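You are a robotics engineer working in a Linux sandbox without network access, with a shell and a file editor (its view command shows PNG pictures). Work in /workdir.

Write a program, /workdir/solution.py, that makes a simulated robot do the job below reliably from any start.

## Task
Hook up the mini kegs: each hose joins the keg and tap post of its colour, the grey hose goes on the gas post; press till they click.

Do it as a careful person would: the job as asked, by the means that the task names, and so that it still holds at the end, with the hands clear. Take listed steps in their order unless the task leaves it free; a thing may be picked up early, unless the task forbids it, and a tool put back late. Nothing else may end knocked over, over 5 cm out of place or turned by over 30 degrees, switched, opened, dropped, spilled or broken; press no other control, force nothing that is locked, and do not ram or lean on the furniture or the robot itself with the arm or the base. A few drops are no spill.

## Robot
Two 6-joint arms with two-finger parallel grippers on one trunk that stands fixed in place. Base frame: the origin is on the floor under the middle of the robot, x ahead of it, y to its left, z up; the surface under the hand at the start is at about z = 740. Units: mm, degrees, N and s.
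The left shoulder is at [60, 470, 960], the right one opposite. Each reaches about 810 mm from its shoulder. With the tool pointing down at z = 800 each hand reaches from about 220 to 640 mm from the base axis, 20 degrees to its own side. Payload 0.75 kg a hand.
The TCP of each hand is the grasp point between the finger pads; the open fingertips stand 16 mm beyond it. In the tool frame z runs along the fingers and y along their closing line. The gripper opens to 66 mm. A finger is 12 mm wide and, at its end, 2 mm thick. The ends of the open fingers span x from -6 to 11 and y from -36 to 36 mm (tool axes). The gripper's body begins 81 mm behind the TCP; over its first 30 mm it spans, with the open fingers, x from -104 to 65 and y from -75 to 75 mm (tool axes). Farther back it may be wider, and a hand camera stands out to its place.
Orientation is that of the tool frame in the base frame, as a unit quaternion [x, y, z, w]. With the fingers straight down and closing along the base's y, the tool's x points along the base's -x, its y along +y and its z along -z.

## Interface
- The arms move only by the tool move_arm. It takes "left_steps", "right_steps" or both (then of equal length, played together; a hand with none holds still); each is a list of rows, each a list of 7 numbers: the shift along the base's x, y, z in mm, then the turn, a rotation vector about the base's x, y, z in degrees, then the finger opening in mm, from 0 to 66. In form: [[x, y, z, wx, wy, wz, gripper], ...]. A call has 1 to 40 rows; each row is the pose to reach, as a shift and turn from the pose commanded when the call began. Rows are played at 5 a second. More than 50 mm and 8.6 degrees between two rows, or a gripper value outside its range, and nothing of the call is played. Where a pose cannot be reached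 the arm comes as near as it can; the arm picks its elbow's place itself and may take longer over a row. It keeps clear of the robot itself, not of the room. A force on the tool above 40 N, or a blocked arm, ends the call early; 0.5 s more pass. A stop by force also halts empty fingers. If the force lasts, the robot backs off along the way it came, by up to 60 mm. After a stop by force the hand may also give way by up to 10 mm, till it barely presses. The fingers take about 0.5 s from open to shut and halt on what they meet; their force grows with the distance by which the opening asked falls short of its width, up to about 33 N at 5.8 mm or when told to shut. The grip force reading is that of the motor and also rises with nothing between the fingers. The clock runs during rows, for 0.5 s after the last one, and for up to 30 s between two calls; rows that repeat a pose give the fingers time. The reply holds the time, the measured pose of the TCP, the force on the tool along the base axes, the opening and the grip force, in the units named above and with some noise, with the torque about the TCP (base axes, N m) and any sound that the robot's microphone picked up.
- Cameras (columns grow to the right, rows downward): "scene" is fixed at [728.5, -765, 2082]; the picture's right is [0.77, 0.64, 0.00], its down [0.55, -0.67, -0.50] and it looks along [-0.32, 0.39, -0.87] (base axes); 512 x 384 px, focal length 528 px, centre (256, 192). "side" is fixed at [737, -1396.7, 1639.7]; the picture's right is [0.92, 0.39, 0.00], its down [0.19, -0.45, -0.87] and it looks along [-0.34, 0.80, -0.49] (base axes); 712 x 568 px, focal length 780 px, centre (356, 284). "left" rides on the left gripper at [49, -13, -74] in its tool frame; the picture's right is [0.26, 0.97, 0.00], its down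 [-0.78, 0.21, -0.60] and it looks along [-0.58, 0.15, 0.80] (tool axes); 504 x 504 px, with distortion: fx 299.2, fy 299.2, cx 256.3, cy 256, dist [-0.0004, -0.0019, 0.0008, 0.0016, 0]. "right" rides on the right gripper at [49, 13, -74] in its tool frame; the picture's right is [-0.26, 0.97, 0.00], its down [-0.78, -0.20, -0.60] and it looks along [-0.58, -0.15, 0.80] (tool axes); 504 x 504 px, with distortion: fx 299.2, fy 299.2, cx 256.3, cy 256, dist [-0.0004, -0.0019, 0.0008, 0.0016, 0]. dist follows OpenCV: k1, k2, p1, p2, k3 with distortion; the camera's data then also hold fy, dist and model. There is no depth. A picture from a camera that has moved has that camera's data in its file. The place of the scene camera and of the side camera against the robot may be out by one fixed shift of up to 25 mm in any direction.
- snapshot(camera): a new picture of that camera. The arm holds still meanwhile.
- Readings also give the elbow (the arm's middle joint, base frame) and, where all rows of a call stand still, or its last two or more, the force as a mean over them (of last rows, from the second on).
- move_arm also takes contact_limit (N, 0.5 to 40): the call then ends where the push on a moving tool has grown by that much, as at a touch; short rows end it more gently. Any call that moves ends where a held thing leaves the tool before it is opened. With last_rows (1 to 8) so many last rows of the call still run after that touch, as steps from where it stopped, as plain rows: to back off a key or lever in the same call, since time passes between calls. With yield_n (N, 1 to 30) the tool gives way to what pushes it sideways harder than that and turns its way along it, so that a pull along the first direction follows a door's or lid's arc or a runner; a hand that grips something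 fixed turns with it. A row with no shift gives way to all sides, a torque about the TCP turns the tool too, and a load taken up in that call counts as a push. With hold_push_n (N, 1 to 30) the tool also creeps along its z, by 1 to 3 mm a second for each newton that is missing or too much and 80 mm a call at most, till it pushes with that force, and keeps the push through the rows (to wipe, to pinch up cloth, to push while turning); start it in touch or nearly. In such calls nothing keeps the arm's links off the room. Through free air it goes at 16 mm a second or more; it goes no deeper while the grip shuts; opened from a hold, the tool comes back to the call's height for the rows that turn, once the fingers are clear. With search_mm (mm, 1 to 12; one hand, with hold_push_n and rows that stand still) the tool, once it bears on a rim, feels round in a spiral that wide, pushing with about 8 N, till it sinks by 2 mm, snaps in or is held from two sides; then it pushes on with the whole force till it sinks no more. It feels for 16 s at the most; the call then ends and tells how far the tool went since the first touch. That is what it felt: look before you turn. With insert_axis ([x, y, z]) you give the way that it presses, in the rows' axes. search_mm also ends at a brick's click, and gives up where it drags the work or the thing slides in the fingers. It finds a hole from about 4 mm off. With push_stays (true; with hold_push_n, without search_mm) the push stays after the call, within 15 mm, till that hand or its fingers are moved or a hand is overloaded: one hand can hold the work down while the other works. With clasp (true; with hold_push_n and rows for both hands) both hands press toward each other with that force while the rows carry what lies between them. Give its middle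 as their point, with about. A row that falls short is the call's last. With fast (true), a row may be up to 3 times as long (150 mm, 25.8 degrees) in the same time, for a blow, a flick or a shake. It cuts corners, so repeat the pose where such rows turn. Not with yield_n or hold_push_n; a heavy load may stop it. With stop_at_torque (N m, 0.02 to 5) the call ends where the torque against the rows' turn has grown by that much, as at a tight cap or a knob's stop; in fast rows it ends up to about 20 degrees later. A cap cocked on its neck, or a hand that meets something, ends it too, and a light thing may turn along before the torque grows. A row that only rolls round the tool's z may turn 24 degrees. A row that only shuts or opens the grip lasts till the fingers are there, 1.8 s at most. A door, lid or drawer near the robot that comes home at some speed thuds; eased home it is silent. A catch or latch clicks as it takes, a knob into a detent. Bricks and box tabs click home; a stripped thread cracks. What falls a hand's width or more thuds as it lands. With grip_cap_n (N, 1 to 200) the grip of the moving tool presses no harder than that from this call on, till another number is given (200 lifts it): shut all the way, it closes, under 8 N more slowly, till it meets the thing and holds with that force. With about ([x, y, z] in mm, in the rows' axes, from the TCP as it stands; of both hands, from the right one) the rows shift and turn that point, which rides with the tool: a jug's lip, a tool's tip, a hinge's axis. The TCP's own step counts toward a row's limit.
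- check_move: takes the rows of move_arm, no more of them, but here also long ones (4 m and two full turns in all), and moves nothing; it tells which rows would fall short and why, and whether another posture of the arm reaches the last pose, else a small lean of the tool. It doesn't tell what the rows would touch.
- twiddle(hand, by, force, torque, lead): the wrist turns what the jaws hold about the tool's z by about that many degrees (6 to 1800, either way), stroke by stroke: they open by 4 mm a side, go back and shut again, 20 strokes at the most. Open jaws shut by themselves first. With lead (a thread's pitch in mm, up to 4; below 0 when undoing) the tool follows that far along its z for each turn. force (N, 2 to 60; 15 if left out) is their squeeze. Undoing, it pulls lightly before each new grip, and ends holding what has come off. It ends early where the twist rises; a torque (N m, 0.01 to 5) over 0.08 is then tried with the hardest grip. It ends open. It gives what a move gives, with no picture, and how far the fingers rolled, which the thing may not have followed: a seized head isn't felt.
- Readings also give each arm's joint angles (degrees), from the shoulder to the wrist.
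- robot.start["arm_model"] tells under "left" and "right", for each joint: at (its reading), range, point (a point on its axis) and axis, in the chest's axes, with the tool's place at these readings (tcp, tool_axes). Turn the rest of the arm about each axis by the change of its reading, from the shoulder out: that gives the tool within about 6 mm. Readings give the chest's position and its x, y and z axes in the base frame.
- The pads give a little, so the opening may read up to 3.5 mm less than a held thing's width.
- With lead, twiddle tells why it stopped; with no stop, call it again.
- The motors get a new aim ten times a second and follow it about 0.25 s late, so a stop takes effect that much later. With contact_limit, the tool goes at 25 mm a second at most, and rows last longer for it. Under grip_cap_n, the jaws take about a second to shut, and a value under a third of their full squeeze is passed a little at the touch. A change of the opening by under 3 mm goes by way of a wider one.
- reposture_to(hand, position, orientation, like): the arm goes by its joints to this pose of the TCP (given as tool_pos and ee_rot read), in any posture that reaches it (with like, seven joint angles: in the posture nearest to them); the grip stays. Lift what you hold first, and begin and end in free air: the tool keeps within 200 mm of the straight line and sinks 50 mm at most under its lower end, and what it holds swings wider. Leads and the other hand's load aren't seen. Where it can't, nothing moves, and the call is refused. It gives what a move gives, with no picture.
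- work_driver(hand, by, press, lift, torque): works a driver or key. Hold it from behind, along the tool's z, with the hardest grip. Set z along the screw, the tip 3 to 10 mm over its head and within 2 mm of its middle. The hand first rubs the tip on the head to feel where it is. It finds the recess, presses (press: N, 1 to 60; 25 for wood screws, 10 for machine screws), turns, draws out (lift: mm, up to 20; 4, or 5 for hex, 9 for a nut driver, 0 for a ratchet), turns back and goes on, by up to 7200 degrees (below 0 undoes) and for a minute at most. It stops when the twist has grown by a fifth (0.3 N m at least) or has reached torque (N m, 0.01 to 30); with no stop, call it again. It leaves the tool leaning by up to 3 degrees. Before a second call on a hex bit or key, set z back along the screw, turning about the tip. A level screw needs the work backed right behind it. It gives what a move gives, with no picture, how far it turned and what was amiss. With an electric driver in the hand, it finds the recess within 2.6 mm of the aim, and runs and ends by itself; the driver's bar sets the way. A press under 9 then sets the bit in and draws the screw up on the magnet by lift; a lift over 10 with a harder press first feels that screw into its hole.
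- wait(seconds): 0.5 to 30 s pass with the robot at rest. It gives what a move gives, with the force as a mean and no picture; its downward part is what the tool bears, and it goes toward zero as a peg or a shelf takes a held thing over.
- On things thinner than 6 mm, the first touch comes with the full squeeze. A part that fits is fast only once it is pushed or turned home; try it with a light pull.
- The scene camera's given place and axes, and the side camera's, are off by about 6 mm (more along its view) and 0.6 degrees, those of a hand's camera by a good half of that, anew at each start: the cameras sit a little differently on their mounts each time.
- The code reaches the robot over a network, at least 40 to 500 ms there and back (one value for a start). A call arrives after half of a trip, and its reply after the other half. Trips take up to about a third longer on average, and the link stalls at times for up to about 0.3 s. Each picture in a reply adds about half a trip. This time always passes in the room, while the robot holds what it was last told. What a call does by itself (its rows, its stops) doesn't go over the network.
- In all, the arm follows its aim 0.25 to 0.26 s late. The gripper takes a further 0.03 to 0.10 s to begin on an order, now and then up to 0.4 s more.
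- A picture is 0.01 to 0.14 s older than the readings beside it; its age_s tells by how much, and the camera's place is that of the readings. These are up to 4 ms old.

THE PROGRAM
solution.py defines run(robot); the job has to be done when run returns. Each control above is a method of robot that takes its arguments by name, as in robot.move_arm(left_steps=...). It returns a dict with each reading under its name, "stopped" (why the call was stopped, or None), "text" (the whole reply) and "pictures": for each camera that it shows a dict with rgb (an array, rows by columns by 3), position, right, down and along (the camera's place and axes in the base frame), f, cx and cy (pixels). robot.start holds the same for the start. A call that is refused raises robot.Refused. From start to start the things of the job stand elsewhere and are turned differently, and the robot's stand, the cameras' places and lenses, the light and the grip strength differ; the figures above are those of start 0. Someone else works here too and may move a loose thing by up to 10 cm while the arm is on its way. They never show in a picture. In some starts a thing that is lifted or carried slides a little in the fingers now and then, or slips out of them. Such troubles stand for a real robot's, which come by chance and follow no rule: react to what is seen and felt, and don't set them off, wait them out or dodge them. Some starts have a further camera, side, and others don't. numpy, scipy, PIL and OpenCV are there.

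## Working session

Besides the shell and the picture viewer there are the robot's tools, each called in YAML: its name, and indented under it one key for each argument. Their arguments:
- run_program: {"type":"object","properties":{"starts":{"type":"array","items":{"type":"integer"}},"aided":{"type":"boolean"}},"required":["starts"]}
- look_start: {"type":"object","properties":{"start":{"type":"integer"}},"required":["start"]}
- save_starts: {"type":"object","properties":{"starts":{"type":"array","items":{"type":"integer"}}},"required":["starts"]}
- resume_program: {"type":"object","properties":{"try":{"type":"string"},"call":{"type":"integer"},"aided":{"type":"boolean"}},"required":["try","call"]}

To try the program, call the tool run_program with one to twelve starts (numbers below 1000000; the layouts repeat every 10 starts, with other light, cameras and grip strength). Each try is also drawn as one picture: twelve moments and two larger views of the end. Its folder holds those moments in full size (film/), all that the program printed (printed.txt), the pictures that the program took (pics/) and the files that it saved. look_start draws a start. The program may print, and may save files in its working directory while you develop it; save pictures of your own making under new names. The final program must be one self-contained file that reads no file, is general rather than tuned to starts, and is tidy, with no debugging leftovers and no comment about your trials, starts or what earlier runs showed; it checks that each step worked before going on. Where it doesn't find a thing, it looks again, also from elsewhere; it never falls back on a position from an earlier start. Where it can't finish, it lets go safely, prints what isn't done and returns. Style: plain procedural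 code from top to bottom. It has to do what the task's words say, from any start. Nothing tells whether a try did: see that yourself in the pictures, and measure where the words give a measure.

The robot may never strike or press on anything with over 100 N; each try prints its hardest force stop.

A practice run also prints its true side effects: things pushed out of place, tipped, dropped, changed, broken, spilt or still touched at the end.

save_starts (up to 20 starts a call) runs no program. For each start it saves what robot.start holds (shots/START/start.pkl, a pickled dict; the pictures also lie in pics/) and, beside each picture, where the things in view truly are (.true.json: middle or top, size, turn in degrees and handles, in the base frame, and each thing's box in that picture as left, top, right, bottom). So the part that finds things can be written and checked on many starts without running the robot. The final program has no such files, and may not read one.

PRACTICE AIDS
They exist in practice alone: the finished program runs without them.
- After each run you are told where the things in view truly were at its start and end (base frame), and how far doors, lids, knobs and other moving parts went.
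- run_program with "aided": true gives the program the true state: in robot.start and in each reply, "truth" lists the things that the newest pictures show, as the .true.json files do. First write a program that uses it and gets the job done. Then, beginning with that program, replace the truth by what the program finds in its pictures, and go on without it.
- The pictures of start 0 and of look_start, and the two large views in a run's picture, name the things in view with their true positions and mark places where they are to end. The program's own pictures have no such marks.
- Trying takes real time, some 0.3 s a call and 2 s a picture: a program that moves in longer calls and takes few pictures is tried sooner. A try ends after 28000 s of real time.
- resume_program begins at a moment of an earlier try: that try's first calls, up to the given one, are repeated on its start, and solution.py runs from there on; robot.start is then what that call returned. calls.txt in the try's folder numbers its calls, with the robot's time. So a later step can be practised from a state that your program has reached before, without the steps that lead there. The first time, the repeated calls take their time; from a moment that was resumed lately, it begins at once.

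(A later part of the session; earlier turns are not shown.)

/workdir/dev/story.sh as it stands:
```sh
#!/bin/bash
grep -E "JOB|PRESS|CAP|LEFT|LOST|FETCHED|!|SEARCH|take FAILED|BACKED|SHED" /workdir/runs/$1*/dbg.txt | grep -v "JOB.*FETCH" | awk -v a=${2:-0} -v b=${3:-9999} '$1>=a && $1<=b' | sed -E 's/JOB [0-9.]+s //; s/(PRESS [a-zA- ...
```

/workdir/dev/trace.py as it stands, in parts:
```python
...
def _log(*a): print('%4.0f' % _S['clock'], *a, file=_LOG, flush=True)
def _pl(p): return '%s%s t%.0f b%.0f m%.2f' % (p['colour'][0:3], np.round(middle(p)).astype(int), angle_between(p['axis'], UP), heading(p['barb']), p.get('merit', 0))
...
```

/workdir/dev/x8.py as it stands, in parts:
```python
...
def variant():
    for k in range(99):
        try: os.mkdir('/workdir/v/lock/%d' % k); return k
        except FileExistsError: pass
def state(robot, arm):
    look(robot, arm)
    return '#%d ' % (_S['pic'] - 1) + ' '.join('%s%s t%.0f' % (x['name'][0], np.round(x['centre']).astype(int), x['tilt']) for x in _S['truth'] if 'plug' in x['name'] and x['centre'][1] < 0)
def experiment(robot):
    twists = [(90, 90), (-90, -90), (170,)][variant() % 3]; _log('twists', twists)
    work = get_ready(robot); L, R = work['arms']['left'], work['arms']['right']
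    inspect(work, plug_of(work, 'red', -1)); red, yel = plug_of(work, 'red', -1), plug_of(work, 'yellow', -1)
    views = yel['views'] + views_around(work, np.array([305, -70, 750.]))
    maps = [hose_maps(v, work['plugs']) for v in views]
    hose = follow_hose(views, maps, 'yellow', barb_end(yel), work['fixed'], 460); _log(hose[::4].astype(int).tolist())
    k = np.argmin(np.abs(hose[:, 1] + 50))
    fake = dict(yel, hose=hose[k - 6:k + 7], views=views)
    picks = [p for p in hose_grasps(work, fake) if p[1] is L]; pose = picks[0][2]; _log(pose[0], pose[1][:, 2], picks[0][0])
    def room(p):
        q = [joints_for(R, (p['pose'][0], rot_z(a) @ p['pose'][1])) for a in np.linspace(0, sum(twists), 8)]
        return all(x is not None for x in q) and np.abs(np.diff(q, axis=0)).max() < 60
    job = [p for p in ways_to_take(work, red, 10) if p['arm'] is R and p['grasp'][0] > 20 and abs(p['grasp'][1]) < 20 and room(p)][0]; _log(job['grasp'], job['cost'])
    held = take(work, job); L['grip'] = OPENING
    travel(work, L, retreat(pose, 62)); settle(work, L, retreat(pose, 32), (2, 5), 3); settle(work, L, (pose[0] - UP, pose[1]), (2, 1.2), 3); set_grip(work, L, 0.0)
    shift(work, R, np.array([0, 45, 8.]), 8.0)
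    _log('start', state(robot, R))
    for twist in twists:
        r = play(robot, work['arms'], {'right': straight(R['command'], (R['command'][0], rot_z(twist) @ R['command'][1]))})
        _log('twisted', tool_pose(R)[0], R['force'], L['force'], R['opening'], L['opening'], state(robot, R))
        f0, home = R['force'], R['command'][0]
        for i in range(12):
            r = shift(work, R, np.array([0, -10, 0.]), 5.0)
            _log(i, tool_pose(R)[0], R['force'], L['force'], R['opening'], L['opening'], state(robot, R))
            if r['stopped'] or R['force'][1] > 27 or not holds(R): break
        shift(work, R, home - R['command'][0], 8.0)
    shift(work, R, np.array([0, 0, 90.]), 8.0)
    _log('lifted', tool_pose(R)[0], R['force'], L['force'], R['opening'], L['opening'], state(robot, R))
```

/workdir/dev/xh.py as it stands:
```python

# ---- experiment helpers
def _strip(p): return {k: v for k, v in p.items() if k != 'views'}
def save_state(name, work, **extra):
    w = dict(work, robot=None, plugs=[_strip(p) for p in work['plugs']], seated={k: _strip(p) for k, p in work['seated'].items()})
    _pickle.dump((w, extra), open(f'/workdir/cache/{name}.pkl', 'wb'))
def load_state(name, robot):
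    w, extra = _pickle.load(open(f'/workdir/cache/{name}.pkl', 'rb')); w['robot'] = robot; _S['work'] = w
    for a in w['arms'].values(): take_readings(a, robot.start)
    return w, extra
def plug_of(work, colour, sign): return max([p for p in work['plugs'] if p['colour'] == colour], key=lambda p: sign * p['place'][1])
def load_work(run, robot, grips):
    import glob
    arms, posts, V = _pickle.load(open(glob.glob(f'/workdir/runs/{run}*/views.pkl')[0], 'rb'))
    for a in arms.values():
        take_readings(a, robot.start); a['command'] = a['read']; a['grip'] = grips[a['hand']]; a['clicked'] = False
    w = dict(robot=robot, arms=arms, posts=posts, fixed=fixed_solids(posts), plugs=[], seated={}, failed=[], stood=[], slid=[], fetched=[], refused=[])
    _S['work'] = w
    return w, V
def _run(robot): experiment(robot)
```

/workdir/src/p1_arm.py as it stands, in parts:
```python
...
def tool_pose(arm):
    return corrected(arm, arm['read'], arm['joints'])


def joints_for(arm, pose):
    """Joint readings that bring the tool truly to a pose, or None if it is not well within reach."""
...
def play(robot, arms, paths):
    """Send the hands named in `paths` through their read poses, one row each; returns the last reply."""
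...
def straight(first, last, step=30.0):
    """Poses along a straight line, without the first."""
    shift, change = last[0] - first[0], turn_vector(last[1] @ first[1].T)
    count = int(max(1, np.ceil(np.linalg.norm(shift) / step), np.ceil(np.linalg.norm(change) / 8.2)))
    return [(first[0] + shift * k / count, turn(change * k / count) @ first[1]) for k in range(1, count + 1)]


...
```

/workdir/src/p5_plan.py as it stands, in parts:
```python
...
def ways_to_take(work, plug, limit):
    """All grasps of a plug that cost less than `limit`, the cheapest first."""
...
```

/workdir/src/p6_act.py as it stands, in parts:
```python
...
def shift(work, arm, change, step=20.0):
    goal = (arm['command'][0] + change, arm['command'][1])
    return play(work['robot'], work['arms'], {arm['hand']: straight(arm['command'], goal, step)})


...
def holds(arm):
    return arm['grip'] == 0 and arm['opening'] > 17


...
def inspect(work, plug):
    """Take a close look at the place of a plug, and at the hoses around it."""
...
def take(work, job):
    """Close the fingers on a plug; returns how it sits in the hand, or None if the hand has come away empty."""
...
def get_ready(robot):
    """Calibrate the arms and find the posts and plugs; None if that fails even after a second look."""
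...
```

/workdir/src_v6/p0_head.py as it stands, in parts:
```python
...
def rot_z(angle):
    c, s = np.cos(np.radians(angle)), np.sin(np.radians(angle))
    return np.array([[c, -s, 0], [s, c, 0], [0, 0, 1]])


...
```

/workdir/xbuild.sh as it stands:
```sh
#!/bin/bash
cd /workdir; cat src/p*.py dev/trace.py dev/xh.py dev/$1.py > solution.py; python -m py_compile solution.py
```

run_program:
  starts: [160,170,180]
  aided: true

```text
start 160: the program ran to its end; ended at 168 s after 113 calls; force stops 1, the hardest at 40 N; side effects: keg hose red b is still touched; keg hose yellow is still touched; keg hose red is still touched; picture: runs/053_start160/film.png
truly, at the start (base frame, mm): yellow hose middle [305.0, -104.0, 753.0]; yellow hose plug middle [301.0, 207.0, 763.0], turned -25.0 degrees; yellow hose plug middle [304.0, -352.0, 763.0], turned 31.0 degrees; red hose middle [299.0, 1.0, 757.0]; red hose plug middle [313.0, 250.0, 762.0], turned -124.0 degrees; red hose plug middle [320.0, -308.0, 763.0], turned 160.0 degrees; blue hose middle [407.0, -65.0, 752.0]; blue hose plug middle [379.0, 185.0, 762.0], turned 120.0 degrees; blue hose plug middle [377.0, -372.0, 764.0], turned 159.0 degrees; grey gas hose middle [432.0, -476.0, 806.0]; grey hose plug middle [347.0, -365.0, 766.0], turned 57.0 degrees
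truly, at the end (base frame, mm): yellow hose middle [330.0, -171.0, 777.0]; yellow hose plug middle [270.0, 73.0, 756.0], turned -61.0 degrees; yellow hose plug middle [299.0, -232.0, 819.0], turned -14.0 degrees; red hose middle [331.0, -153.0, 770.0]; red hose plug middle [290.0, 103.0, 763.0], turned -65.0 degrees; red hose plug middle [316.0, -270.0, 851.0], turned -18.0 degrees; blue hose middle [399.0, -89.0, 752.0]; blue hose plug middle [380.0, 181.0, 762.0], turned 91.0 degrees; blue hose plug middle [386.0, -399.0, 762.0], turned 176.0 degrees; grey gas hose middle [442.0, -492.0, 807.0]; grey hose plug middle [355.0, -399.0, 767.0], turned 60.0 degrees

start 170: the program ran to its end; ended at 196 s after 114 calls; force stops 1, the hardest at 40 N; side effects: keg hose red b is still touched; keg hose yellow is still touched; picture: runs/053_start170/film.png
truly, at the start (base frame, mm): yellow hose middle [305.0, -104.0, 753.0]; yellow hose plug middle [301.0, 207.0, 763.0], turned -25.0 degrees; yellow hose plug middle [304.0, -352.0, 763.0], turned 31.0 degrees; red hose middle [299.0, 1.0, 757.0]; red hose plug middle [313.0, 250.0, 762.0], turned -124.0 degrees; red hose plug middle [320.0, -308.0, 763.0], turned 160.0 degrees; blue hose middle [407.0, -65.0, 752.0]; blue hose plug middle [379.0, 185.0, 762.0], turned 120.0 degrees; blue hose plug middle [377.0, -372.0, 764.0], turned 159.0 degrees; grey gas hose middle [432.0, -476.0, 806.0]; grey hose plug middle [347.0, -365.0, 766.0], turned 57.0 degrees
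truly, at the end (base frame, mm): yellow hose middle [252.0, -180.0, 778.0]; yellow hose plug middle [267.0, 62.0, 755.0], turned -59.0 degrees; yellow hose plug middle [327.0, -245.0, 810.0], turned -57.0 degrees; red hose middle [253.0, -155.0, 770.0]; red hose plug middle [298.0, 96.0, 763.0], turned -72.0 degrees; red hose plug middle [312.0, -282.0, 852.0], turned -19.0 degrees; blue hose middle [386.0, -83.0, 751.0]; blue hose plug middle [380.0, 181.0, 762.0], turned 96.0 degrees; blue hose plug middle [394.0, -391.0, 762.0], turned -171.0 degrees; grey gas hose middle [451.0, -525.0, 803.0]; grey hose plug middle [333.0, -465.0, 754.0], turned -150.0 degrees

start 180: the program ran to its end; ended at 153 s after 90 calls; force stops 1, the hardest at 40 N; side effects: keg hose red b is still touched; keg hose yellow is still touched; picture: runs/053_start180/film.png
truly, at the start (base frame, mm): yellow hose middle [305.0, -104.0, 753.0]; yellow hose plug middle [301.0, 207.0, 763.0], turned -25.0 degrees; yellow hose plug middle [304.0, -352.0, 763.0], turned 31.0 degrees; red hose middle [299.0, 1.0, 757.0]; red hose plug middle [313.0, 250.0, 762.0], turned -124.0 degrees; red hose plug middle [320.0, -308.0, 763.0], turned 160.0 degrees; blue hose middle [407.0, -65.0, 752.0]; blue hose plug middle [379.0, 185.0, 762.0], turned 120.0 degrees; blue hose plug middle [377.0, -372.0, 764.0], turned 159.0 degrees; grey gas hose middle [432.0, -476.0, 806.0]; grey hose plug middle [347.0, -365.0, 766.0], turned 57.0 degrees
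truly, at the end (base frame, mm): yellow hose middle [270.0, -155.0, 776.0]; yellow hose plug middle [277.0, 97.0, 755.0], turned -68.0 degrees; yellow hose plug middle [361.0, -277.0, 816.0], turned -155.0 degrees; red hose middle [259.0, -128.0, 770.0]; red hose plug middle [296.0, 127.0, 763.0], turned -69.0 degrees; red hose plug middle [311.0, -275.0, 850.0], turned -29.0 degrees; blue hose middle [408.0, -70.0, 750.0]; blue hose plug middle [379.0, 184.0, 762.0], turned 114.0 degrees; blue hose plug middle [391.0, -381.0, 764.0], turned 170.0 degrees; grey gas hose middle [441.0, -482.0, 806.0]; grey hose plug middle [359.0, -381.0, 766.0], turned 81.0 degrees
```

```bash
cd /workdir; for s in 160 170 180; do echo == $s; grep -v "stock\|hoses\|ready\|\[\[" runs/053_start$s/dbg.txt | sed -E 's/ [bg]\[[^]]*\] t[0-9]+//g; s/\.[0-9]([] ])/\1/g; s/ +/ /g' | cut -c1-170; done
```

```text
== 160
 0 twists (-90, -90)
 90 [296 -67 758] [-0 -0 -0] 6.1804980379208025
 90 (26, 0, 0, 0) 0.16778264699691614
 101 refit #26 [-0 0 0] q0.81
 106 grip 23.1
 117 ! ['left'] row 1 (left hand): 40 N None [296 -69. 759] 16.4
 117 grip 16.4
 119 start #27 y[ 290 -318 769] t49 r[ 319 -269 771] t2
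 122 twisted [ 314 -269 783] [-4 -3 0] [ 1 -2 0] 23 16 #28 y[ 277 -283 756] t96 r[ 319 -268 770] t4
 124 0 [ 315. -275 781] [ 2 3 -0] [ 1 -2 -0] 23 16 #29 y[ 277 -285 757] t90 r[ 319 -274 768] t4
 125 1 [ 312 -286 778] [ 3 5 -6] [ 0 -1 -0] 23 16 #30 y[ 272 -291 757] t95 r[ 317 -285 766] t5
 126 2 [ 312 -295 780] [ 4 6 -4] [ 2 -1 0] 23 16 #31 y[ 270 -294 759] t85 r[ 317 -294 767] t16
 128 3 [ 311 -305 779] [ 5 6 -6. ] [ 1 -1 -1] 23 16 #32 y[ 269 -306 761] t79 r[ 317 -304 766] t16
 129 4 [ 311 -315 779] [ 4 5 -6] [ 1 -1. -1] 23 16 #33 y[ 267 -317 759] t89 r[ 316 -314 766] t16
 130 5 [ 311 -325 779] [ 4 5 -6] [ 1 -0 0] 23 16 #34 y[ 269 -325 758] t92 r[ 317 -324 766] t16
 132 6 [ 312 -334 779] [ 5 5. -5] [ 1 -0 -0] 23 16 #35 y[ 270 -338 759] t89 r[ 317 -333 766] t16
 133 7 [ 312 -343. 780] [ 4 4 -4] [ 0 -1 0] 23 16 #36 y[ 271 -348 758] t90 r[ 318 -341 767] t16
 134 8 [ 311 -352 780] [ 4 6 -4] [ 1. -1 0. ] 23 16 #37 y[ 270 -357 758] t90 r[ 317 -350 767] t16
 136 9 [ 311. -363 781] [ 4 4 -5] [ 0 -1 0] 23 16 #38 y[ 267 -363 757] t96 r[ 316 -362 768] t16
 137 10 [ 311 -371 781. ] [ 4. 5 -4] [ 1 -1 0. ] 23 16 #39 y[ 270 -368 758] t90 r[ 317 -370 768] t16
 138 11 [ 310 -382 780] [ 4 4 -7] [ 0 -0 -0] 23 16 #40 y[ 269 -384 759] t87 r[ 316 -380 768] t16
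 145 twisted [ 313 -267 782] [-2 -1 1] [ 0 -1. -0] 23 16 #41 y[ 311 -220 758] t96 r[ 315 -267 769] t12
 146 0 [ 314 -276 780] [ 4 3 -4] [ 1 -0 1] 23 16 #42 y[ 310 -227 758] t96 r[ 316 -275 767] t12
 148 1 [ 313 -285 779] [ 4 5 -5] [ 1. -0 -0] 23 16 #43 y[ 306 -237 758] t96 r[ 315 -285 766] t12
 149 2 [ 313. -295 779] [ 5 4 -4] [ 1 -0 1] 23 16 #44 y[ 307 -243 759] t96 r[ 315 -295 766] t12
 150 3 [ 314 -305 780] [ 3 4 -4] [ 0 -0 -0] 23 16 #45 y[ 305 -255 758] t96 r[ 317 -305 767] t12
 152 4 [ 313 -314 780] [ 5 4 -6] [ 0 -0 -0] 22 16 #46 y[ 303 -264 758] t96 r[ 316 -314 767] t12
 153 5 [ 312 -323 780] [ 5 5 -5] [ 0 -0 0. ] 23 16 #47 y[ 302 -275 758] t96 r[ 315 -323 767] t12
 154 6 [ 312 -334 780] [ 6 5 -6. ] [ 1 -0 0] 23 16 #48 y[ 302 -286 758] t96 r[ 316 -334 767] t12
 155 7 [ 312 -342 781. ] [ 5 5 -4] [ 0 -1 0. ] 23 16 #49 y[ 302 -294 758] t96 r[ 315 -342 768] t12
 157 8 [ 311 -354 780] [ 5 4 -5. ] [ 0 -0 -0] 23 16 #50 y[ 303 -305 759] t93 r[ 315 -354 767] t12
 158 9 [ 311 -363 781] [ 6 4 -5] [ 0 0. -0] 23 16 #51 y[ 304 -314 759] t92 r[ 315 -362 768] t12
 159 10 [ 312 -374 780] [ 5 4 -6] [ 1 -0 -0] 22 16 #52 y[ 305 -326 759] t92 r[ 316 -374 768] t12
 161 11 [ 311 -382 781] [ 5 3 -5. ] [-0 -0 -0] 22 16 #53 y[ 304 -332 760] t90 r[ 315 -382 768] t13
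 168 lifted [ 314 -271 864] [-0 -0 -7] [ 0. 0 -0] 22 16 #54 y[ 299 -232 819] t114 r[ 316 -270 851] t11
 168 END real 276s pics 55 seated 0
== 170
 0 twists (90, 90)
 98 [295 -52. 758] [-0 -0 -0] 6.140838853096254
 98 (26, 0, 195, 0) 0.532126145878269
 116 refit #26 [0 0 0] q0.79
 122 grip 22.7
 133 settle off [-2 1 -2] (2, 1.2)
 134 ! ['left'] row 1 (left hand): 40 N None [289 -54 760] 31.2
 134 grip 31.2
 136 start #27 y[ 295 -318 764] t8 r[ 321 -268 770] t2
 140 twisted [ 314 -273 782] [-0 -0 -1] [-0 0. -0] 22 31 #28 y[ 339 -307 766] t39 r[ 310 -270 769] t2
 142 0 [ 313 -283 779] [ 6 5 -5] [-0 0 -1] 22 31 #29 y[ 334 -319 763] t67 r[ 309 -279 766] t2
 143 1 [ 313. -291 780] [ 4 3 -1] [-0 1 -0] 22 31 #30 y[ 334 -327 758] t84 r[ 309 -288 767] t2
 145 2 [ 312 -300 781] [ 5 4 -2] [-1 0 -0] 22 31 #31 y[ 333 -338 757] t90 r[ 309 -298 768] t2
 146 3 [ 312 -311 780] [ 6 5 -4. ] [-0 -0 0] 23 31 #32 y[ 333 -347 757] t90 r[ 308 -307 767] t2
 148 4 [ 311 -319 780] [ 5 5 -6] [-0 0 0] 23 31 #33 y[ 342 -345 756] t96 r[ 308 -316 768] t2
 150 5 [ 311 -329 780] [ 6 5 -5] [0 0 0] 23 31 #34 y[ 343 -351 756] t96 r[ 308 -326 768] t2
 152 6 [ 311 -339 780] [ 6 4 -5] [ 0 -0 -0] 23 31 #35 y[ 342 -360 756] t96 r[ 308 -335 768] t2
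 153 7 [ 311 -349 781] [ 6 4 -6] [ 0 -0 0] 23 31 #36 y[ 343 -371 756] t95 r[ 308 -345 769] t2
 155 8 [ 311 -358 781] [ 5 5. -5] [ 0 -0 -0] 23 31 #37 y[ 343 -378 756] t97 r[ 308 -355 768] t2
 156 9 [ 310 -368 781] [ 5 4 -5. ] [-0 0 -1] 23 31 #38 y[ 345 -387 758] t101 r[ 307 -364 768] t2
 158 10 [ 310 -378 781] [ 4 4. -6] [-0 -0 0] 23 31 #39 y[ 346 -390 759] t105 r[ 307 -375 769] t2
 160 11 [ 309 -387 781] [ 5 3 -5] [-0 0 -0] 23 31 #40 y[ 346 -394 761] t115 r[ 307 -384 769] t2
 167 twisted [ 313 -274 784] [-3 -4 0] [ 0 0. -0] 23 31 #41 y[ 349 -252 756] t96 r[ 315 -281 771] t4
 169 0 [ 314 -281 782] [ 4 4. -2] [ 0. -0 -0] 23 31 #42 y[ 349 -254 757] t96 r[ 315 -288 769] t4
 171 1 [ 312 -291 780] [ 5 5. -5] [ 0. -0 1] 23 31 #43 y[ 347 -258 758] t96 r[ 314 -298 767] t4
 172 2 [ 313 -301 780] [ 5 6. -4] [ 0. -0 -0] 23 31 #44 y[ 347 -262 758] t96 r[ 314 -308 768] t4
 174 3 [ 311 -310 780] [ 5 5. -5] [0 0 0] 23 31 #45 y[ 346 -265 758] t96 r[ 313 -317 768] t4
 176 4 [ 311 -320 781. ] [ 5 5 -5] [0 0 0. ] 23 31 #46 y[ 346 -273 759] t96 r[ 313 -327 768] t4
 177 5 [ 312 -330 780] [ 6 3 -6] [-0 -0 -0] 23 31 #47 y[ 349 -295 758] t96 r[ 314 -337 768] t4
 179 6 [ 312 -339 781] [ 5 4 -4] [-1. -0 0] 23 31 #48 y[ 347 -299 758] t96 r[ 313 -346 769] t4
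 181 7 [ 311 -348 781] [ 4 5 -4] [-0 0 0] 23 31 #49 y[ 342 -306 758] t96 r[ 313 -354 768] t6
 182 8 [ 310 -357 781] [ 3 5 -5] [ 0. 0. -0] 22 31 #50 y[ 342 -315 758] t96 r[ 313 -364 769] t6
 184 9 [ 310 -367 782] [ 6 4 -3] [ 0 -0 -0] 22 31 #51 y[ 341 -325 758] t96 r[ 313 -374 769] t7
 186 10 [ 311 -377 781] [ 6 4 -5] [-0 -1. 0. ] 23 31 #52 y[ 340 -335 758] t96 r[ 313 -384 768] t7
 188 11 [ 311 -387 783. ] [ 6 4 -4] [0. 0 0] 22 31 #53 y[ 339 -344 758] t96 r[ 314 -393 769] t7
 195 lifted [ 311 -276 864] [ -1 -1 -10] [-0 0 0] 23 31 #54 y[ 327 -244 810] t95 r[ 312 -282 852] t7
 195 END real 294s pics 55 seated 0
== 180
 0 twists (170,)
 88 [295 -53 758] [-0 -0 -0] 5.9060966188489195
 88 (26, 0, 195, 0) 0.5292857154787919
 106 refit #26 [0 1 0] q0.82
 112 grip 22.7
 124 ! ['left'] row 1 (left hand): 40 N None [293 -55 760] 16.3
 124 grip 16.3
 126 start #27 y[ 299 -317 768] t56 r[ 319 -268 771] t1
 131 twisted [ 312 -269. 784] [-4 -1 -1. ] [ 0 -3 -0] 22 16 #28 y[ 359 -270 758] t92 r[ 312 -272 768] t3
 132 0 [ 311 -277 782] [ 3 4 -3] [ 0 -2 0] 22 16 #29 y[ 360 -271 757] t96 r[ 311 -281 766] t4
 134 1 [ 310 -287 781] [ 6 5 -5] [ 1. -3. 0.] 22 16 #30 y[ 362 -280 757] t96 r[ 311 -291 765] t4
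 135 2 [ 310 -297 781] [ 6 4 -7] [ 1. -2 -0] 22 16 #31 y[ 364 -291 757] t96 r[ 311 -301 765] t4
 136 3 [ 311 -306 781] [ 6 5 -5] [ 0 -2. -0] 22 16 #32 y[ 365 -293 759] t102 r[ 312 -309 765] t4
 137 4 [ 310 -315 781] [ 5 5 -5] [-0 -2 0] 22 16 #33 y[ 365 -300 762] t121 r[ 311 -319 766] t4
 138 5 [ 310 -326 781] [ 5 4. -6] [ 0 -2 0] 22 16 #34 y[ 364 -331 757] t96 r[ 311 -329 766] t4
 140 6 [ 310 -335 781] [ 6 3 -5. ] [ 1. -2. -0] 22 16 #35 y[ 367 -334 757] t96 r[ 311 -339 766] t4
 141 7 [ 310. -344 782] [ 4 5 -3] [-0 -1 -0] 22 16 #36 y[ 369 -336 757] t96 r[ 311 -348 766] t4
 142 8 [ 310 -355 782] [ 5 3 -4] [ 0 -0 0] 23 16 #37 y[ 370 -336 757] t96 r[ 311 -358 767] t4
 143 9 [ 310 -363 782] [ 5 5 -4] [ 0 -2 0] 23 16 #38 y[ 370 -337 757] t99 r[ 312 -367 767] t4
 144 10 [ 310 -372 783] [ 5 4 -1] [ 0 -0 -0] 23 16 #39 y[ 368 -342 759] t104 r[ 312 -375 768] t8
 146 11 [ 309 -383. 783] [ 4 3 -5] [-0 0 0] 22 16 #40 y[ 363 -349 759] t101 r[ 311 -386 768] t8
 152 lifted [ 311 -272 866] [ 1 -0 -6] [ 0 -0 0] 23 16 #41 y[ 362 -278 813] t100 r[ 311 -275 850] t7
 152 END real 207s pics 42 seated 0
```

```bash
cd /workdir; grep -n "" runs/053_start180/calls.txt | sed -n 55,64p | cut -c1-250; sed -n 118,125p src/p2_calib.py; grep -l "row 1 (.* hand):  40 N" runs/04*/dbg.txt runs/05*/dbg.txt; grep -B2 -A2 "row 1 (.* hand):  40 N" runs/04[5-9]*/dbg.txt runs/05[01]*/dbg.txt | cut -c1-200 | head -40
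```

```text
55:55 121.5 s move_arm
56:56 122.3 s move_arm
57:57 123.1 s move_arm
58:58 124.0 s move_arm
59:59 124.1 s snapshot
60:60 126.0 s move_arm
61:61 126.3 s snapshot
62:62 131.2 s move_arm
63:63 131.4 s snapshot
64:64 132.4 s move_arm
def finger_corners(side, opening, length):
    """Corners of a finger's end in the tool frame: [tip, back][far inner, near inner, near outer, far outer]."""
    corners = np.array([[(-1.7 - 0.349 * back, 0.1 + 0.094 * back, 16 - back), (8.2 + 0.199 * back, 0.1 + 0.094 * back, 16 - back),
                         (8.2 + 0.199 * back, 1.85 + 0.444 * back, 16 - back), (-1.7 - 0.349 * back, 1.85 + 0.444 * back, 16 - back)]
                        for back in (0, length)])
    return (corners + [0, opening / 2, 0]) * [1, side, 1]


runs/044_start130/dbg.txt
runs/053_start160/dbg.txt
runs/053_start170/dbg.txt
runs/053_start180/dbg.txt
```

View /workdir/runs/053_start180/film.png

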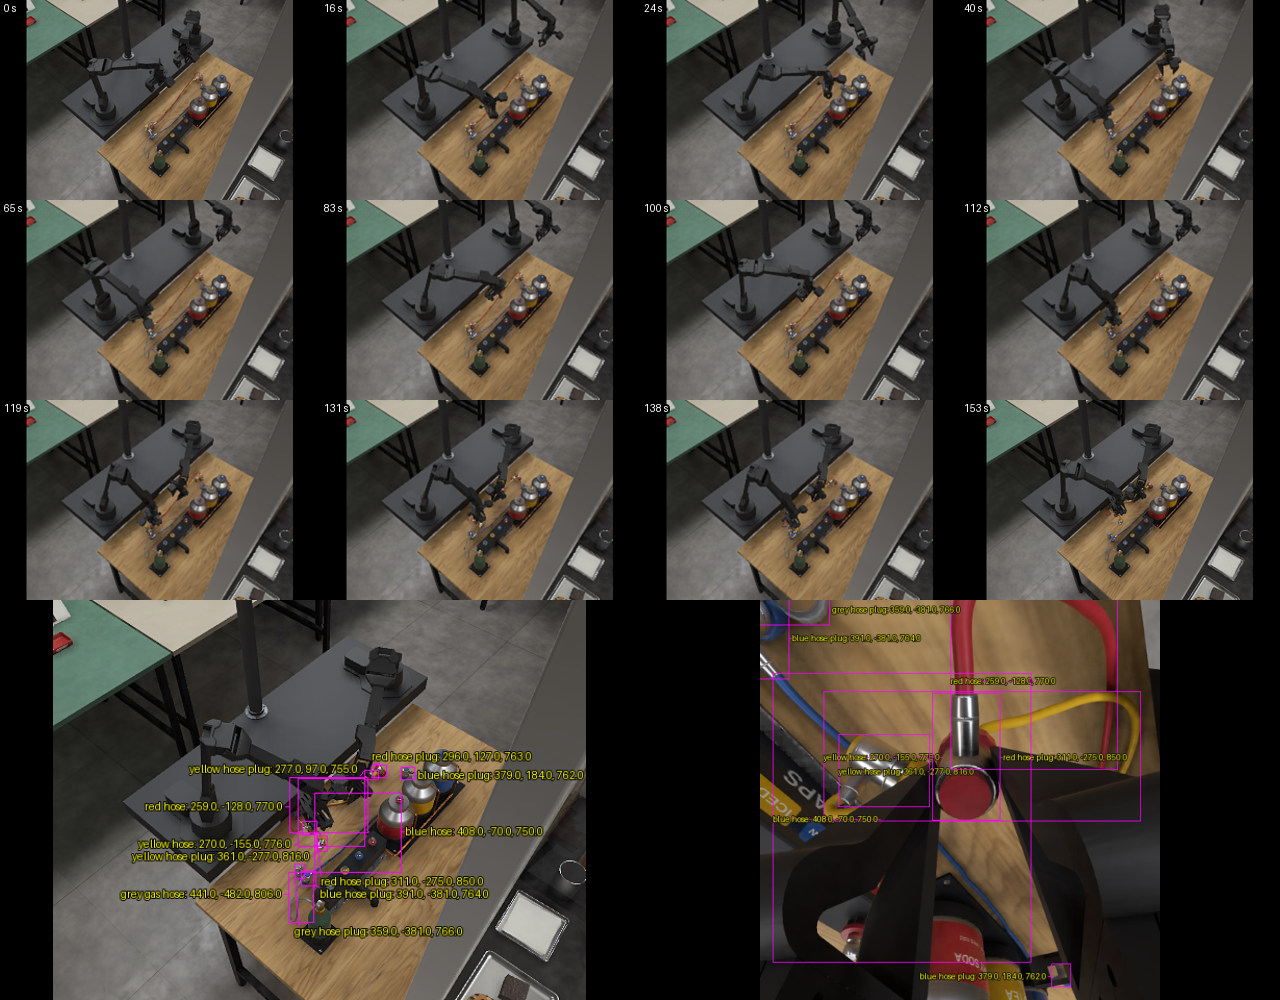

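```bash
cd /workdir; rm -rf v/lock; mkdir -p v/lock; python - <<'E'
s=open('dev/x8.py').read()
head=s[:s.index('def experiment')]
open('dev/x9.py','w').write(head+'''def experiment(robot):
    global make_room
    twists = [(90, 80), (-90, -90), (170,)][variant() % 3]; _log('twists', twists)
    work = get_ready(robot); L, R = work['arms']['left'], work['arms']['right']
    inspect(work, plug_of(work, 'red', -1)); inspect(work, plug_of(work, 'yellow', 1)); red, far = plug_of(work, 'red', -1), plug_of(work, 'yellow', 1)
    def room(p):
        q = [joints_for(R, (p['pose'][0], rot_z(a) @ p['pose'][1])) for a in np.linspace(0, sum(twists), 8)]
        return all(x is not None for x in q) and np.abs(np.diff(q, axis=0)).max() < 60
    job = [p for p in ways_to_take(work, red, 10) if p['arm'] is R and p['grasp'][0] > 20 and abs(p['grasp'][1]) < 20 and room(p)][0]; _log(job['grasp'], job['cost'])
    other = [p for p in ways_to_take(work, far, 10) if p['arm'] is L and p['grasp'][0] > 20][0]; _log(other['grasp'], other['cost'], _pl(far))
    take(work, other); make_room = lambda *a: None
    held = take(work, job)
    shift(work, L, np.array([0, 0, 8.]), 8.0)
    shift(work, R, np.array([0, 45, 8.]), 8.0)
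    _log('start', state(robot, R))
    for twist in twists:
        r = play(robot, work['arms'], {'right': straight(R['command'], (R['command'][0], rot_z(twist) @ R['command'][1]))})
        _log('twisted', tool_pose(R)[0], R['force'], L['force'], R['opening'], L['opening'], state(robot, R))
        f0, home = R['force'], L['command'][0]
        shift(work, L, np.array([0, 30, 0.]), 8.0)
        for i in range(14):
            r = shift(work, L, np.array([0, 10, 0.]), 5.0)
            _log(i, tool_pose(L)[0], R['force'], L['force'], R['opening'], L['opening'], state(robot, R))
            if r['stopped'] or L['force'][1] < -28 or not holds(R) or not holds(L): break
        shift(work, L, home - L['command'][0], 8.0)
    shift(work, R, np.array([0, 0, 90.]), 8.0)
    _log('lifted', tool_pose(R)[0], R['force'], L['force'], R['opening'], L['opening'], state(robot, R))
''')
E
./xbuild.sh x9
```

```text
(no output)
```

run_program:
  starts: [160,170,180]
  aided: true

```text
start 160: the program ran to its end; ended at 210 s after 127 calls; force stops 0; side effects: keg hose yellow a is still touched; keg hose red b is still touched; picture: runs/054_start160/film.png
truly, at the start (base frame, mm): yellow hose middle [305.0, -104.0, 753.0]; yellow hose plug middle [301.0, 207.0, 763.0], turned -25.0 degrees; yellow hose plug middle [304.0, -352.0, 763.0], turned 31.0 degrees; red hose middle [299.0, 1.0, 757.0]; red hose plug middle [313.0, 250.0, 762.0], turned -124.0 degrees; red hose plug middle [320.0, -308.0, 763.0], turned 160.0 degrees; blue hose middle [407.0, -65.0, 752.0]; blue hose plug middle [379.0, 185.0, 762.0], turned 120.0 degrees; blue hose plug middle [377.0, -372.0, 764.0], turned 159.0 degrees; grey gas hose middle [432.0, -476.0, 806.0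]; grey hose plug middle [347.0, -365.0, 766.0], turned 57.0 degrees
truly, at the end (base frame, mm): yellow hose middle [296.0, -24.0, 756.0]; yellow hose plug middle [300.0, 209.0, 769.0], turned -14.0 degrees; yellow hose plug middle [300.0, -180.0, 757.0], turned 84.0 degrees; red hose middle [234.0, -100.0, 786.0]; red hose plug middle [231.0, 180.0, 763.0], turned -122.0 degrees; red hose plug middle [311.0, -281.0, 852.0], turned -29.0 degrees; blue hose middle [407.0, -65.0, 752.0]; blue hose plug middle [379.0, 185.0, 762.0], turned 120.0 degrees; blue hose plug middle [377.0, -372.0, 764.0], turned 159.0 degrees; grey gas hose middle [432.0, -476.0, 806.0]; grey hose plug middle [347.0, -365.0, 766.0], turned 57.0 degrees

start 170: the program ran to its end; ended at 182 s after 76 calls; force stops 1, the hardest at 54 N; side effects: keg hose yellow a is still touched; picture: runs/054_start170/film.png
truly, at the start (base frame, mm): yellow hose middle [305.0, -104.0, 753.0]; yellow hose plug middle [301.0, 207.0, 763.0], turned -25.0 degrees; yellow hose plug middle [304.0, -352.0, 763.0], turned 31.0 degrees; red hose middle [299.0, 1.0, 757.0]; red hose plug middle [313.0, 250.0, 762.0], turned -124.0 degrees; red hose plug middle [320.0, -308.0, 763.0], turned 160.0 degrees; blue hose middle [407.0, -65.0, 752.0]; blue hose plug middle [379.0, 185.0, 762.0], turned 120.0 degrees; blue hose plug middle [377.0, -372.0, 764.0], turned 159.0 degrees; grey gas hose middle [432.0, -476.0, 806.0]; grey hose plug middle [347.0, -365.0, 766.0], turned 57.0 degrees
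truly, at the end (base frame, mm): yellow hose middle [320.0, -78.0, 753.0]; yellow hose plug middle [301.0, 209.0, 772.0], turned -22.0 degrees; yellow hose plug middle [308.0, -318.0, 763.0], turned 62.0 degrees; red hose middle [291.0, 34.0, 750.0]; red hose plug middle [324.0, 267.0, 762.0], turned -143.0 degrees; red hose plug middle [324.0, -273.0, 755.0], turned 98.0 degrees; blue hose middle [409.0, -65.0, 751.0]; blue hose plug middle [379.0, 185.0, 762.0], turned 120.0 degrees; blue hose plug middle [383.0, -374.0, 764.0], turned 165.0 degrees; grey gas hose middle [435.0, -476.0, 806.0]; grey hose plug middle [351.0, -370.0, 766.0], turned 69.0 degrees

start 180: the program ran to its end; ended at 151 s after 62 calls; force stops 0; side effects: keg hose yellow a is still touched; picture: runs/054_start180/film.png
truly, at the start (base frame, mm): yellow hose middle [305.0, -104.0, 753.0]; yellow hose plug middle [301.0, 207.0, 763.0], turned -25.0 degrees; yellow hose plug middle [304.0, -352.0, 763.0], turned 31.0 degrees; red hose middle [299.0, 1.0, 757.0]; red hose plug middle [313.0, 250.0, 762.0], turned -124.0 degrees; red hose plug middle [320.0, -308.0, 763.0], turned 160.0 degrees; blue hose middle [407.0, -65.0, 752.0]; blue hose plug middle [379.0, 185.0, 762.0], turned 120.0 degrees; blue hose plug middle [377.0, -372.0, 764.0], turned 159.0 degrees; grey gas hose middle [432.0, -476.0, 806.0]; grey hose plug middle [347.0, -365.0, 766.0], turned 57.0 degrees
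truly, at the end (base frame, mm): yellow hose middle [289.0, -92.0, 755.0]; yellow hose plug middle [297.0, 210.0, 768.0], turned -21.0 degrees; yellow hose plug middle [266.0, -333.0, 757.0], turned 82.0 degrees; red hose middle [296.0, 21.0, 753.0]; red hose plug middle [323.0, 264.0, 762.0], turned -132.0 degrees; red hose plug middle [282.0, -291.0, 763.0], turned 165.0 degrees; blue hose middle [407.0, -65.0, 752.0]; blue hose plug middle [379.0, 185.0, 762.0], turned 120.0 degrees; blue hose plug middle [377.0, -372.0, 764.0], turned 159.0 degrees; grey gas hose middle [432.0, -476.0, 806.0]; grey hose plug middle [347.0, -365.0, 766.0], turned 57.0 degrees
```

```bash
cd /workdir; for s in 160 170 180; do echo == $s; grep -v "stock\|hoses\|ready\|\[\[" runs/054_start$s/dbg.txt | sed -E 's/ [bg]\[[^]]*\] t[0-9]+//g; s/\.[0-9]([] ])/\1/g; s/ +/ /g; s/\. / /g' | cut -c1-170; done
```

```text
== 160
 0 twists (90, 80)
 115 (26, 0, 195, 0) 0.5291764431214347
 115 (26, 0, 0, 0) 0 yel[306 209 763] t2 b-116 m0.58
 129 refit #26 [ 0 0 -0 ] q0.95
 133 grip 23.3
 139 refit #27 [-1 -0 0] q0.76
 148 grip 23.1
 150 start #28 y[ 303 -326 767] t18 r[ 316 -269 769] t1
 154 twisted [ 311 -277 779] [-4 -3 0] [ 2 -3 -5 ] 23 23 #29 y[ 351 -293 763] t1 r[ 308 -274 769] t3
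 156 0 [299 242 778] [-5 -3 1] [ 5 -6 -6] 23 23 #30 y[ 312 -313 763] t1 r[ 310 -271 770] t7
 158 1 [299 252 779] [-0 -1 -0] [ 3 -7 -3] 23 23 #31 y[ 293 -305 764] t10 r[ 309 -271 770] t7
 159 2 [299 261 780] [-0 2 1] [ 5 -8 -6 ] 23 23 #32 y[ 291 -296 762] t47 r[ 309 -270 770] t7
 160 3 [299 266 781] [-1 4 1] [ 4 -11 -4] 23 23 #33 y[ 282 -279 762] t55 r[ 307 -266 771] t17
 162 4 [299 271 782] [-3 5 0] [ 4 -14 -5] 23 23 #34 y[ 281 -276 762] t54 r[ 306 -263 771] t17
 163 5 [299 279 783] [-3 8 1 ] [ 4 -15 -4] 23 23 #35 y[ 280 -272 762] t55 r[ 306 -261 772] t16
 164 6 [299 288 783] [-0 7 -0] [ 4 -16 -5] 23 22 #36 y[ 265 -267 760] t65 r[ 306 -257 772] t25
 166 7 [301 304 782] [1 8 0] [ 6 -13 -6] 22 22 #37 y[ 280 -245 762] t45 r[ 308 -261 771] t27
 167 8 [301 325 780] [1 0 0] [ 5 -5 -6] 22 22 #38 y[ 291 -231 762] t51 r[ 312 -268 771] t27
 168 9 [301 336 781 ] [ 0 1 -1 ] [ 5 -4 -5] 22 22 #39 y[ 306 -216 757] t83 r[ 312 -268 771] t27
 170 10 [301 345 781] [ 0 0 -0] [ 6 -4 -5] 22 22 #40 y[ 306 -208 757] t83 r[ 312 -269 770] t27
 171 11 [302 355 782 ] [ 1 0 -0] [ 5 -3 -5] 22 22 #41 y[ 306 -197 757] t83 r[ 311 -269 770] t27
 172 12 [304 365 781] [0 1 0] [ 6 -3 -5] 22 22 #42 y[ 306 -188 757] t83 r[ 311 -269 770] t27
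 174 13 [303 375 782] [ 0 -0 0 ] [ 6 -3 -4] 22 22 #43 y[ 306 -178 757] t83 r[ 311 -269 770] t27
 182 twisted [ 312 -275 780] [-0 -0 1] [-2 5 0] 22 22 #44 y[ 305 -179 757] t81 r[ 313 -280 770] t28
 184 0 [301 247 777] [-0 -2 1] [ 6 -4 -4] 22 22 #45 y[ 305 -179 757] t81 r[ 313 -280 770] t28
 186 1 [300 257 778] [-1 -0 1] [ 5 -5 -4] 22 22 #46 y[ 305 -179 757] t81 r[ 313 -280 770] t28
 187 2 [301 266 778] [-1 -1 0] [ 6 -4 -6] 22 22 #47 y[ 305 -179 757] t81 r[ 313 -280 770] t28
 188 3 [300 277 779] [-1 -0 0] [ 5 -4 -4] 22 22 #48 y[ 305 -179 757] t81 r[ 313 -280 770] t28
 190 4 [300 286 779] [-0 -0 1] [ 5 -5 -6] 22 22 #49 y[ 305 -179 757] t81 r[ 313 -279 770] t28
 191 5 [301 297 780] [-0 -0 -0] [ 5 -5 -5 ] 22 22 #50 y[ 305 -180 757] t81 r[ 313 -279 770] t28
 192 6 [301 307 779] [-0 0 -0] [ 5 -4 -5] 22 22 #51 y[ 305 -180 757] t81 r[ 313 -279 770] t28
 194 7 [301 316 780] [-0 -0 0 ] [ 4 -4 -5] 22 22 #52 y[ 305 -179 757] t81 r[ 313 -279 770] t28
 195 8 [302 326 780] [-1 -0 -0] [ 5 -4 -5] 22 22 #53 y[ 306 -178 757] t82 r[ 313 -279 770] t28
 196 9 [301 336 780] [-0 0 -0] [ 5 -4 -5] 22 22 #54 y[ 306 -177 757] t82 r[ 313 -279 770] t28
 198 10 [302 346 780] [-0 0 -0] [ 5 -3 -6] 22 22 #55 y[ 306 -177 757] t82 r[ 313 -279 770] t28
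 199 11 [302 356 780] [-0 -0 -0] [ 5 -3 -5] 22 22 #56 y[ 305 -177 757] t83 r[ 313 -279 770] t28
 200 12 [302 366 781 ] [-0 -0 -0] [ 6 -2 -4] 22 22 #57 y[ 304 -177 757] t83 r[ 313 -279 770] t28
 202 13 [302 375 781] [-0 0 -0] [ 6 -2 -5] 22 22 #58 y[ 303 -176 757] t83 r[ 313 -279 769] t28
 210 lifted [ 310 -277 861] [-0 0 -7] [-4 5 1] 22 22 #59 y[ 300 -180 757] t81 r[ 311 -282 851] t29
 210 END real 316s pics 60 seated 0
== 170
 0 twists (-90, -90)
 122 (26, 0, 0, 0) 0.1701601806437631
 122 (26, 0, 0, 0) 0 yel[304 210 765] t3 b-116 m0.59
 137 refit #26 [-0 0 -0] q0.94
 144 grip 22.9
 149 refit #27 [-2 4 -0 ] q0.57
 154 ! ['right'] row 4 (right hand): 54 N None [ 315 -304 799] 46.8
 154 settle off [ -2 -2 -23] (1.5, 1.2)
 157 take FAILED
 160 start #28 y[ 298 -348 767] t22 r[ 313 -305 764] t14
 164 twisted [ 315 -259 876 ] [-4 -3 -1] [ 1 -2 -7] 45 23 #29 y[ 302 -349 766] t13 r[ 319 -304 765] t27
 167 0 [300 245 782 ] [-5 -3 1] [ 5 -5 -6] 45 23 #30 y[ 307 -324 763] t0 r[ 326 -269 756] t83
 173 twisted [ 316 -257 876] [2 2 0] [-3 4 0] 45 23 #31 y[ 322 -340 762] t52 r[ 331 -287 754] t90
 176 0 [300 246 781] [2 1 0] [ 4 -6 -5] 45 23 #32 y[ 307 -317 762] t0 r[ 323 -270 755] t85
 182 lifted [ 315 -258 958] [ 0 1 -4] [-4 5 1 ] 45 23 #33 y[ 308 -318 763] t0 r[ 324 -272 755] t85
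 182 END real 234s pics 34 seated 0
== 180
 0 twists (170,)
 112 (26, 0, 195, 0) 0.5261820989991732
 112 (26, 0, 0, 0) 0 yel[304 210 765] t2 b-115 m0.59
 125 refit #26 [-0 0 0] q0.97
 130 grip 22.8
 135 refit #27 [-2 -1 0] q0.25
 135 take FAILED
 138 start #28 y[ 292 -347 768] t30 r[ 316 -303 765] t20
 143 twisted [ 310 -274 847] [-4 -4 0 ] [ 1 -2 -4] 45 22 #29 y[ 293 -348 768] t29 r[ 317 -303 764] t22
 146 0 [297 246 779] [-4 -3 0] [ 6 -6 -5] 45 22 #30 y[ 268 -323 759] t96 r[ 284 -268 757] t82
 150 lifted [ 311 -273 929] [ 1 0 -4] [-4 5 0] 45 22 #31 y[ 266 -333 757] t96 r[ 282 -291 763] t65
 150 END real 192s pics 32 seated 0
```

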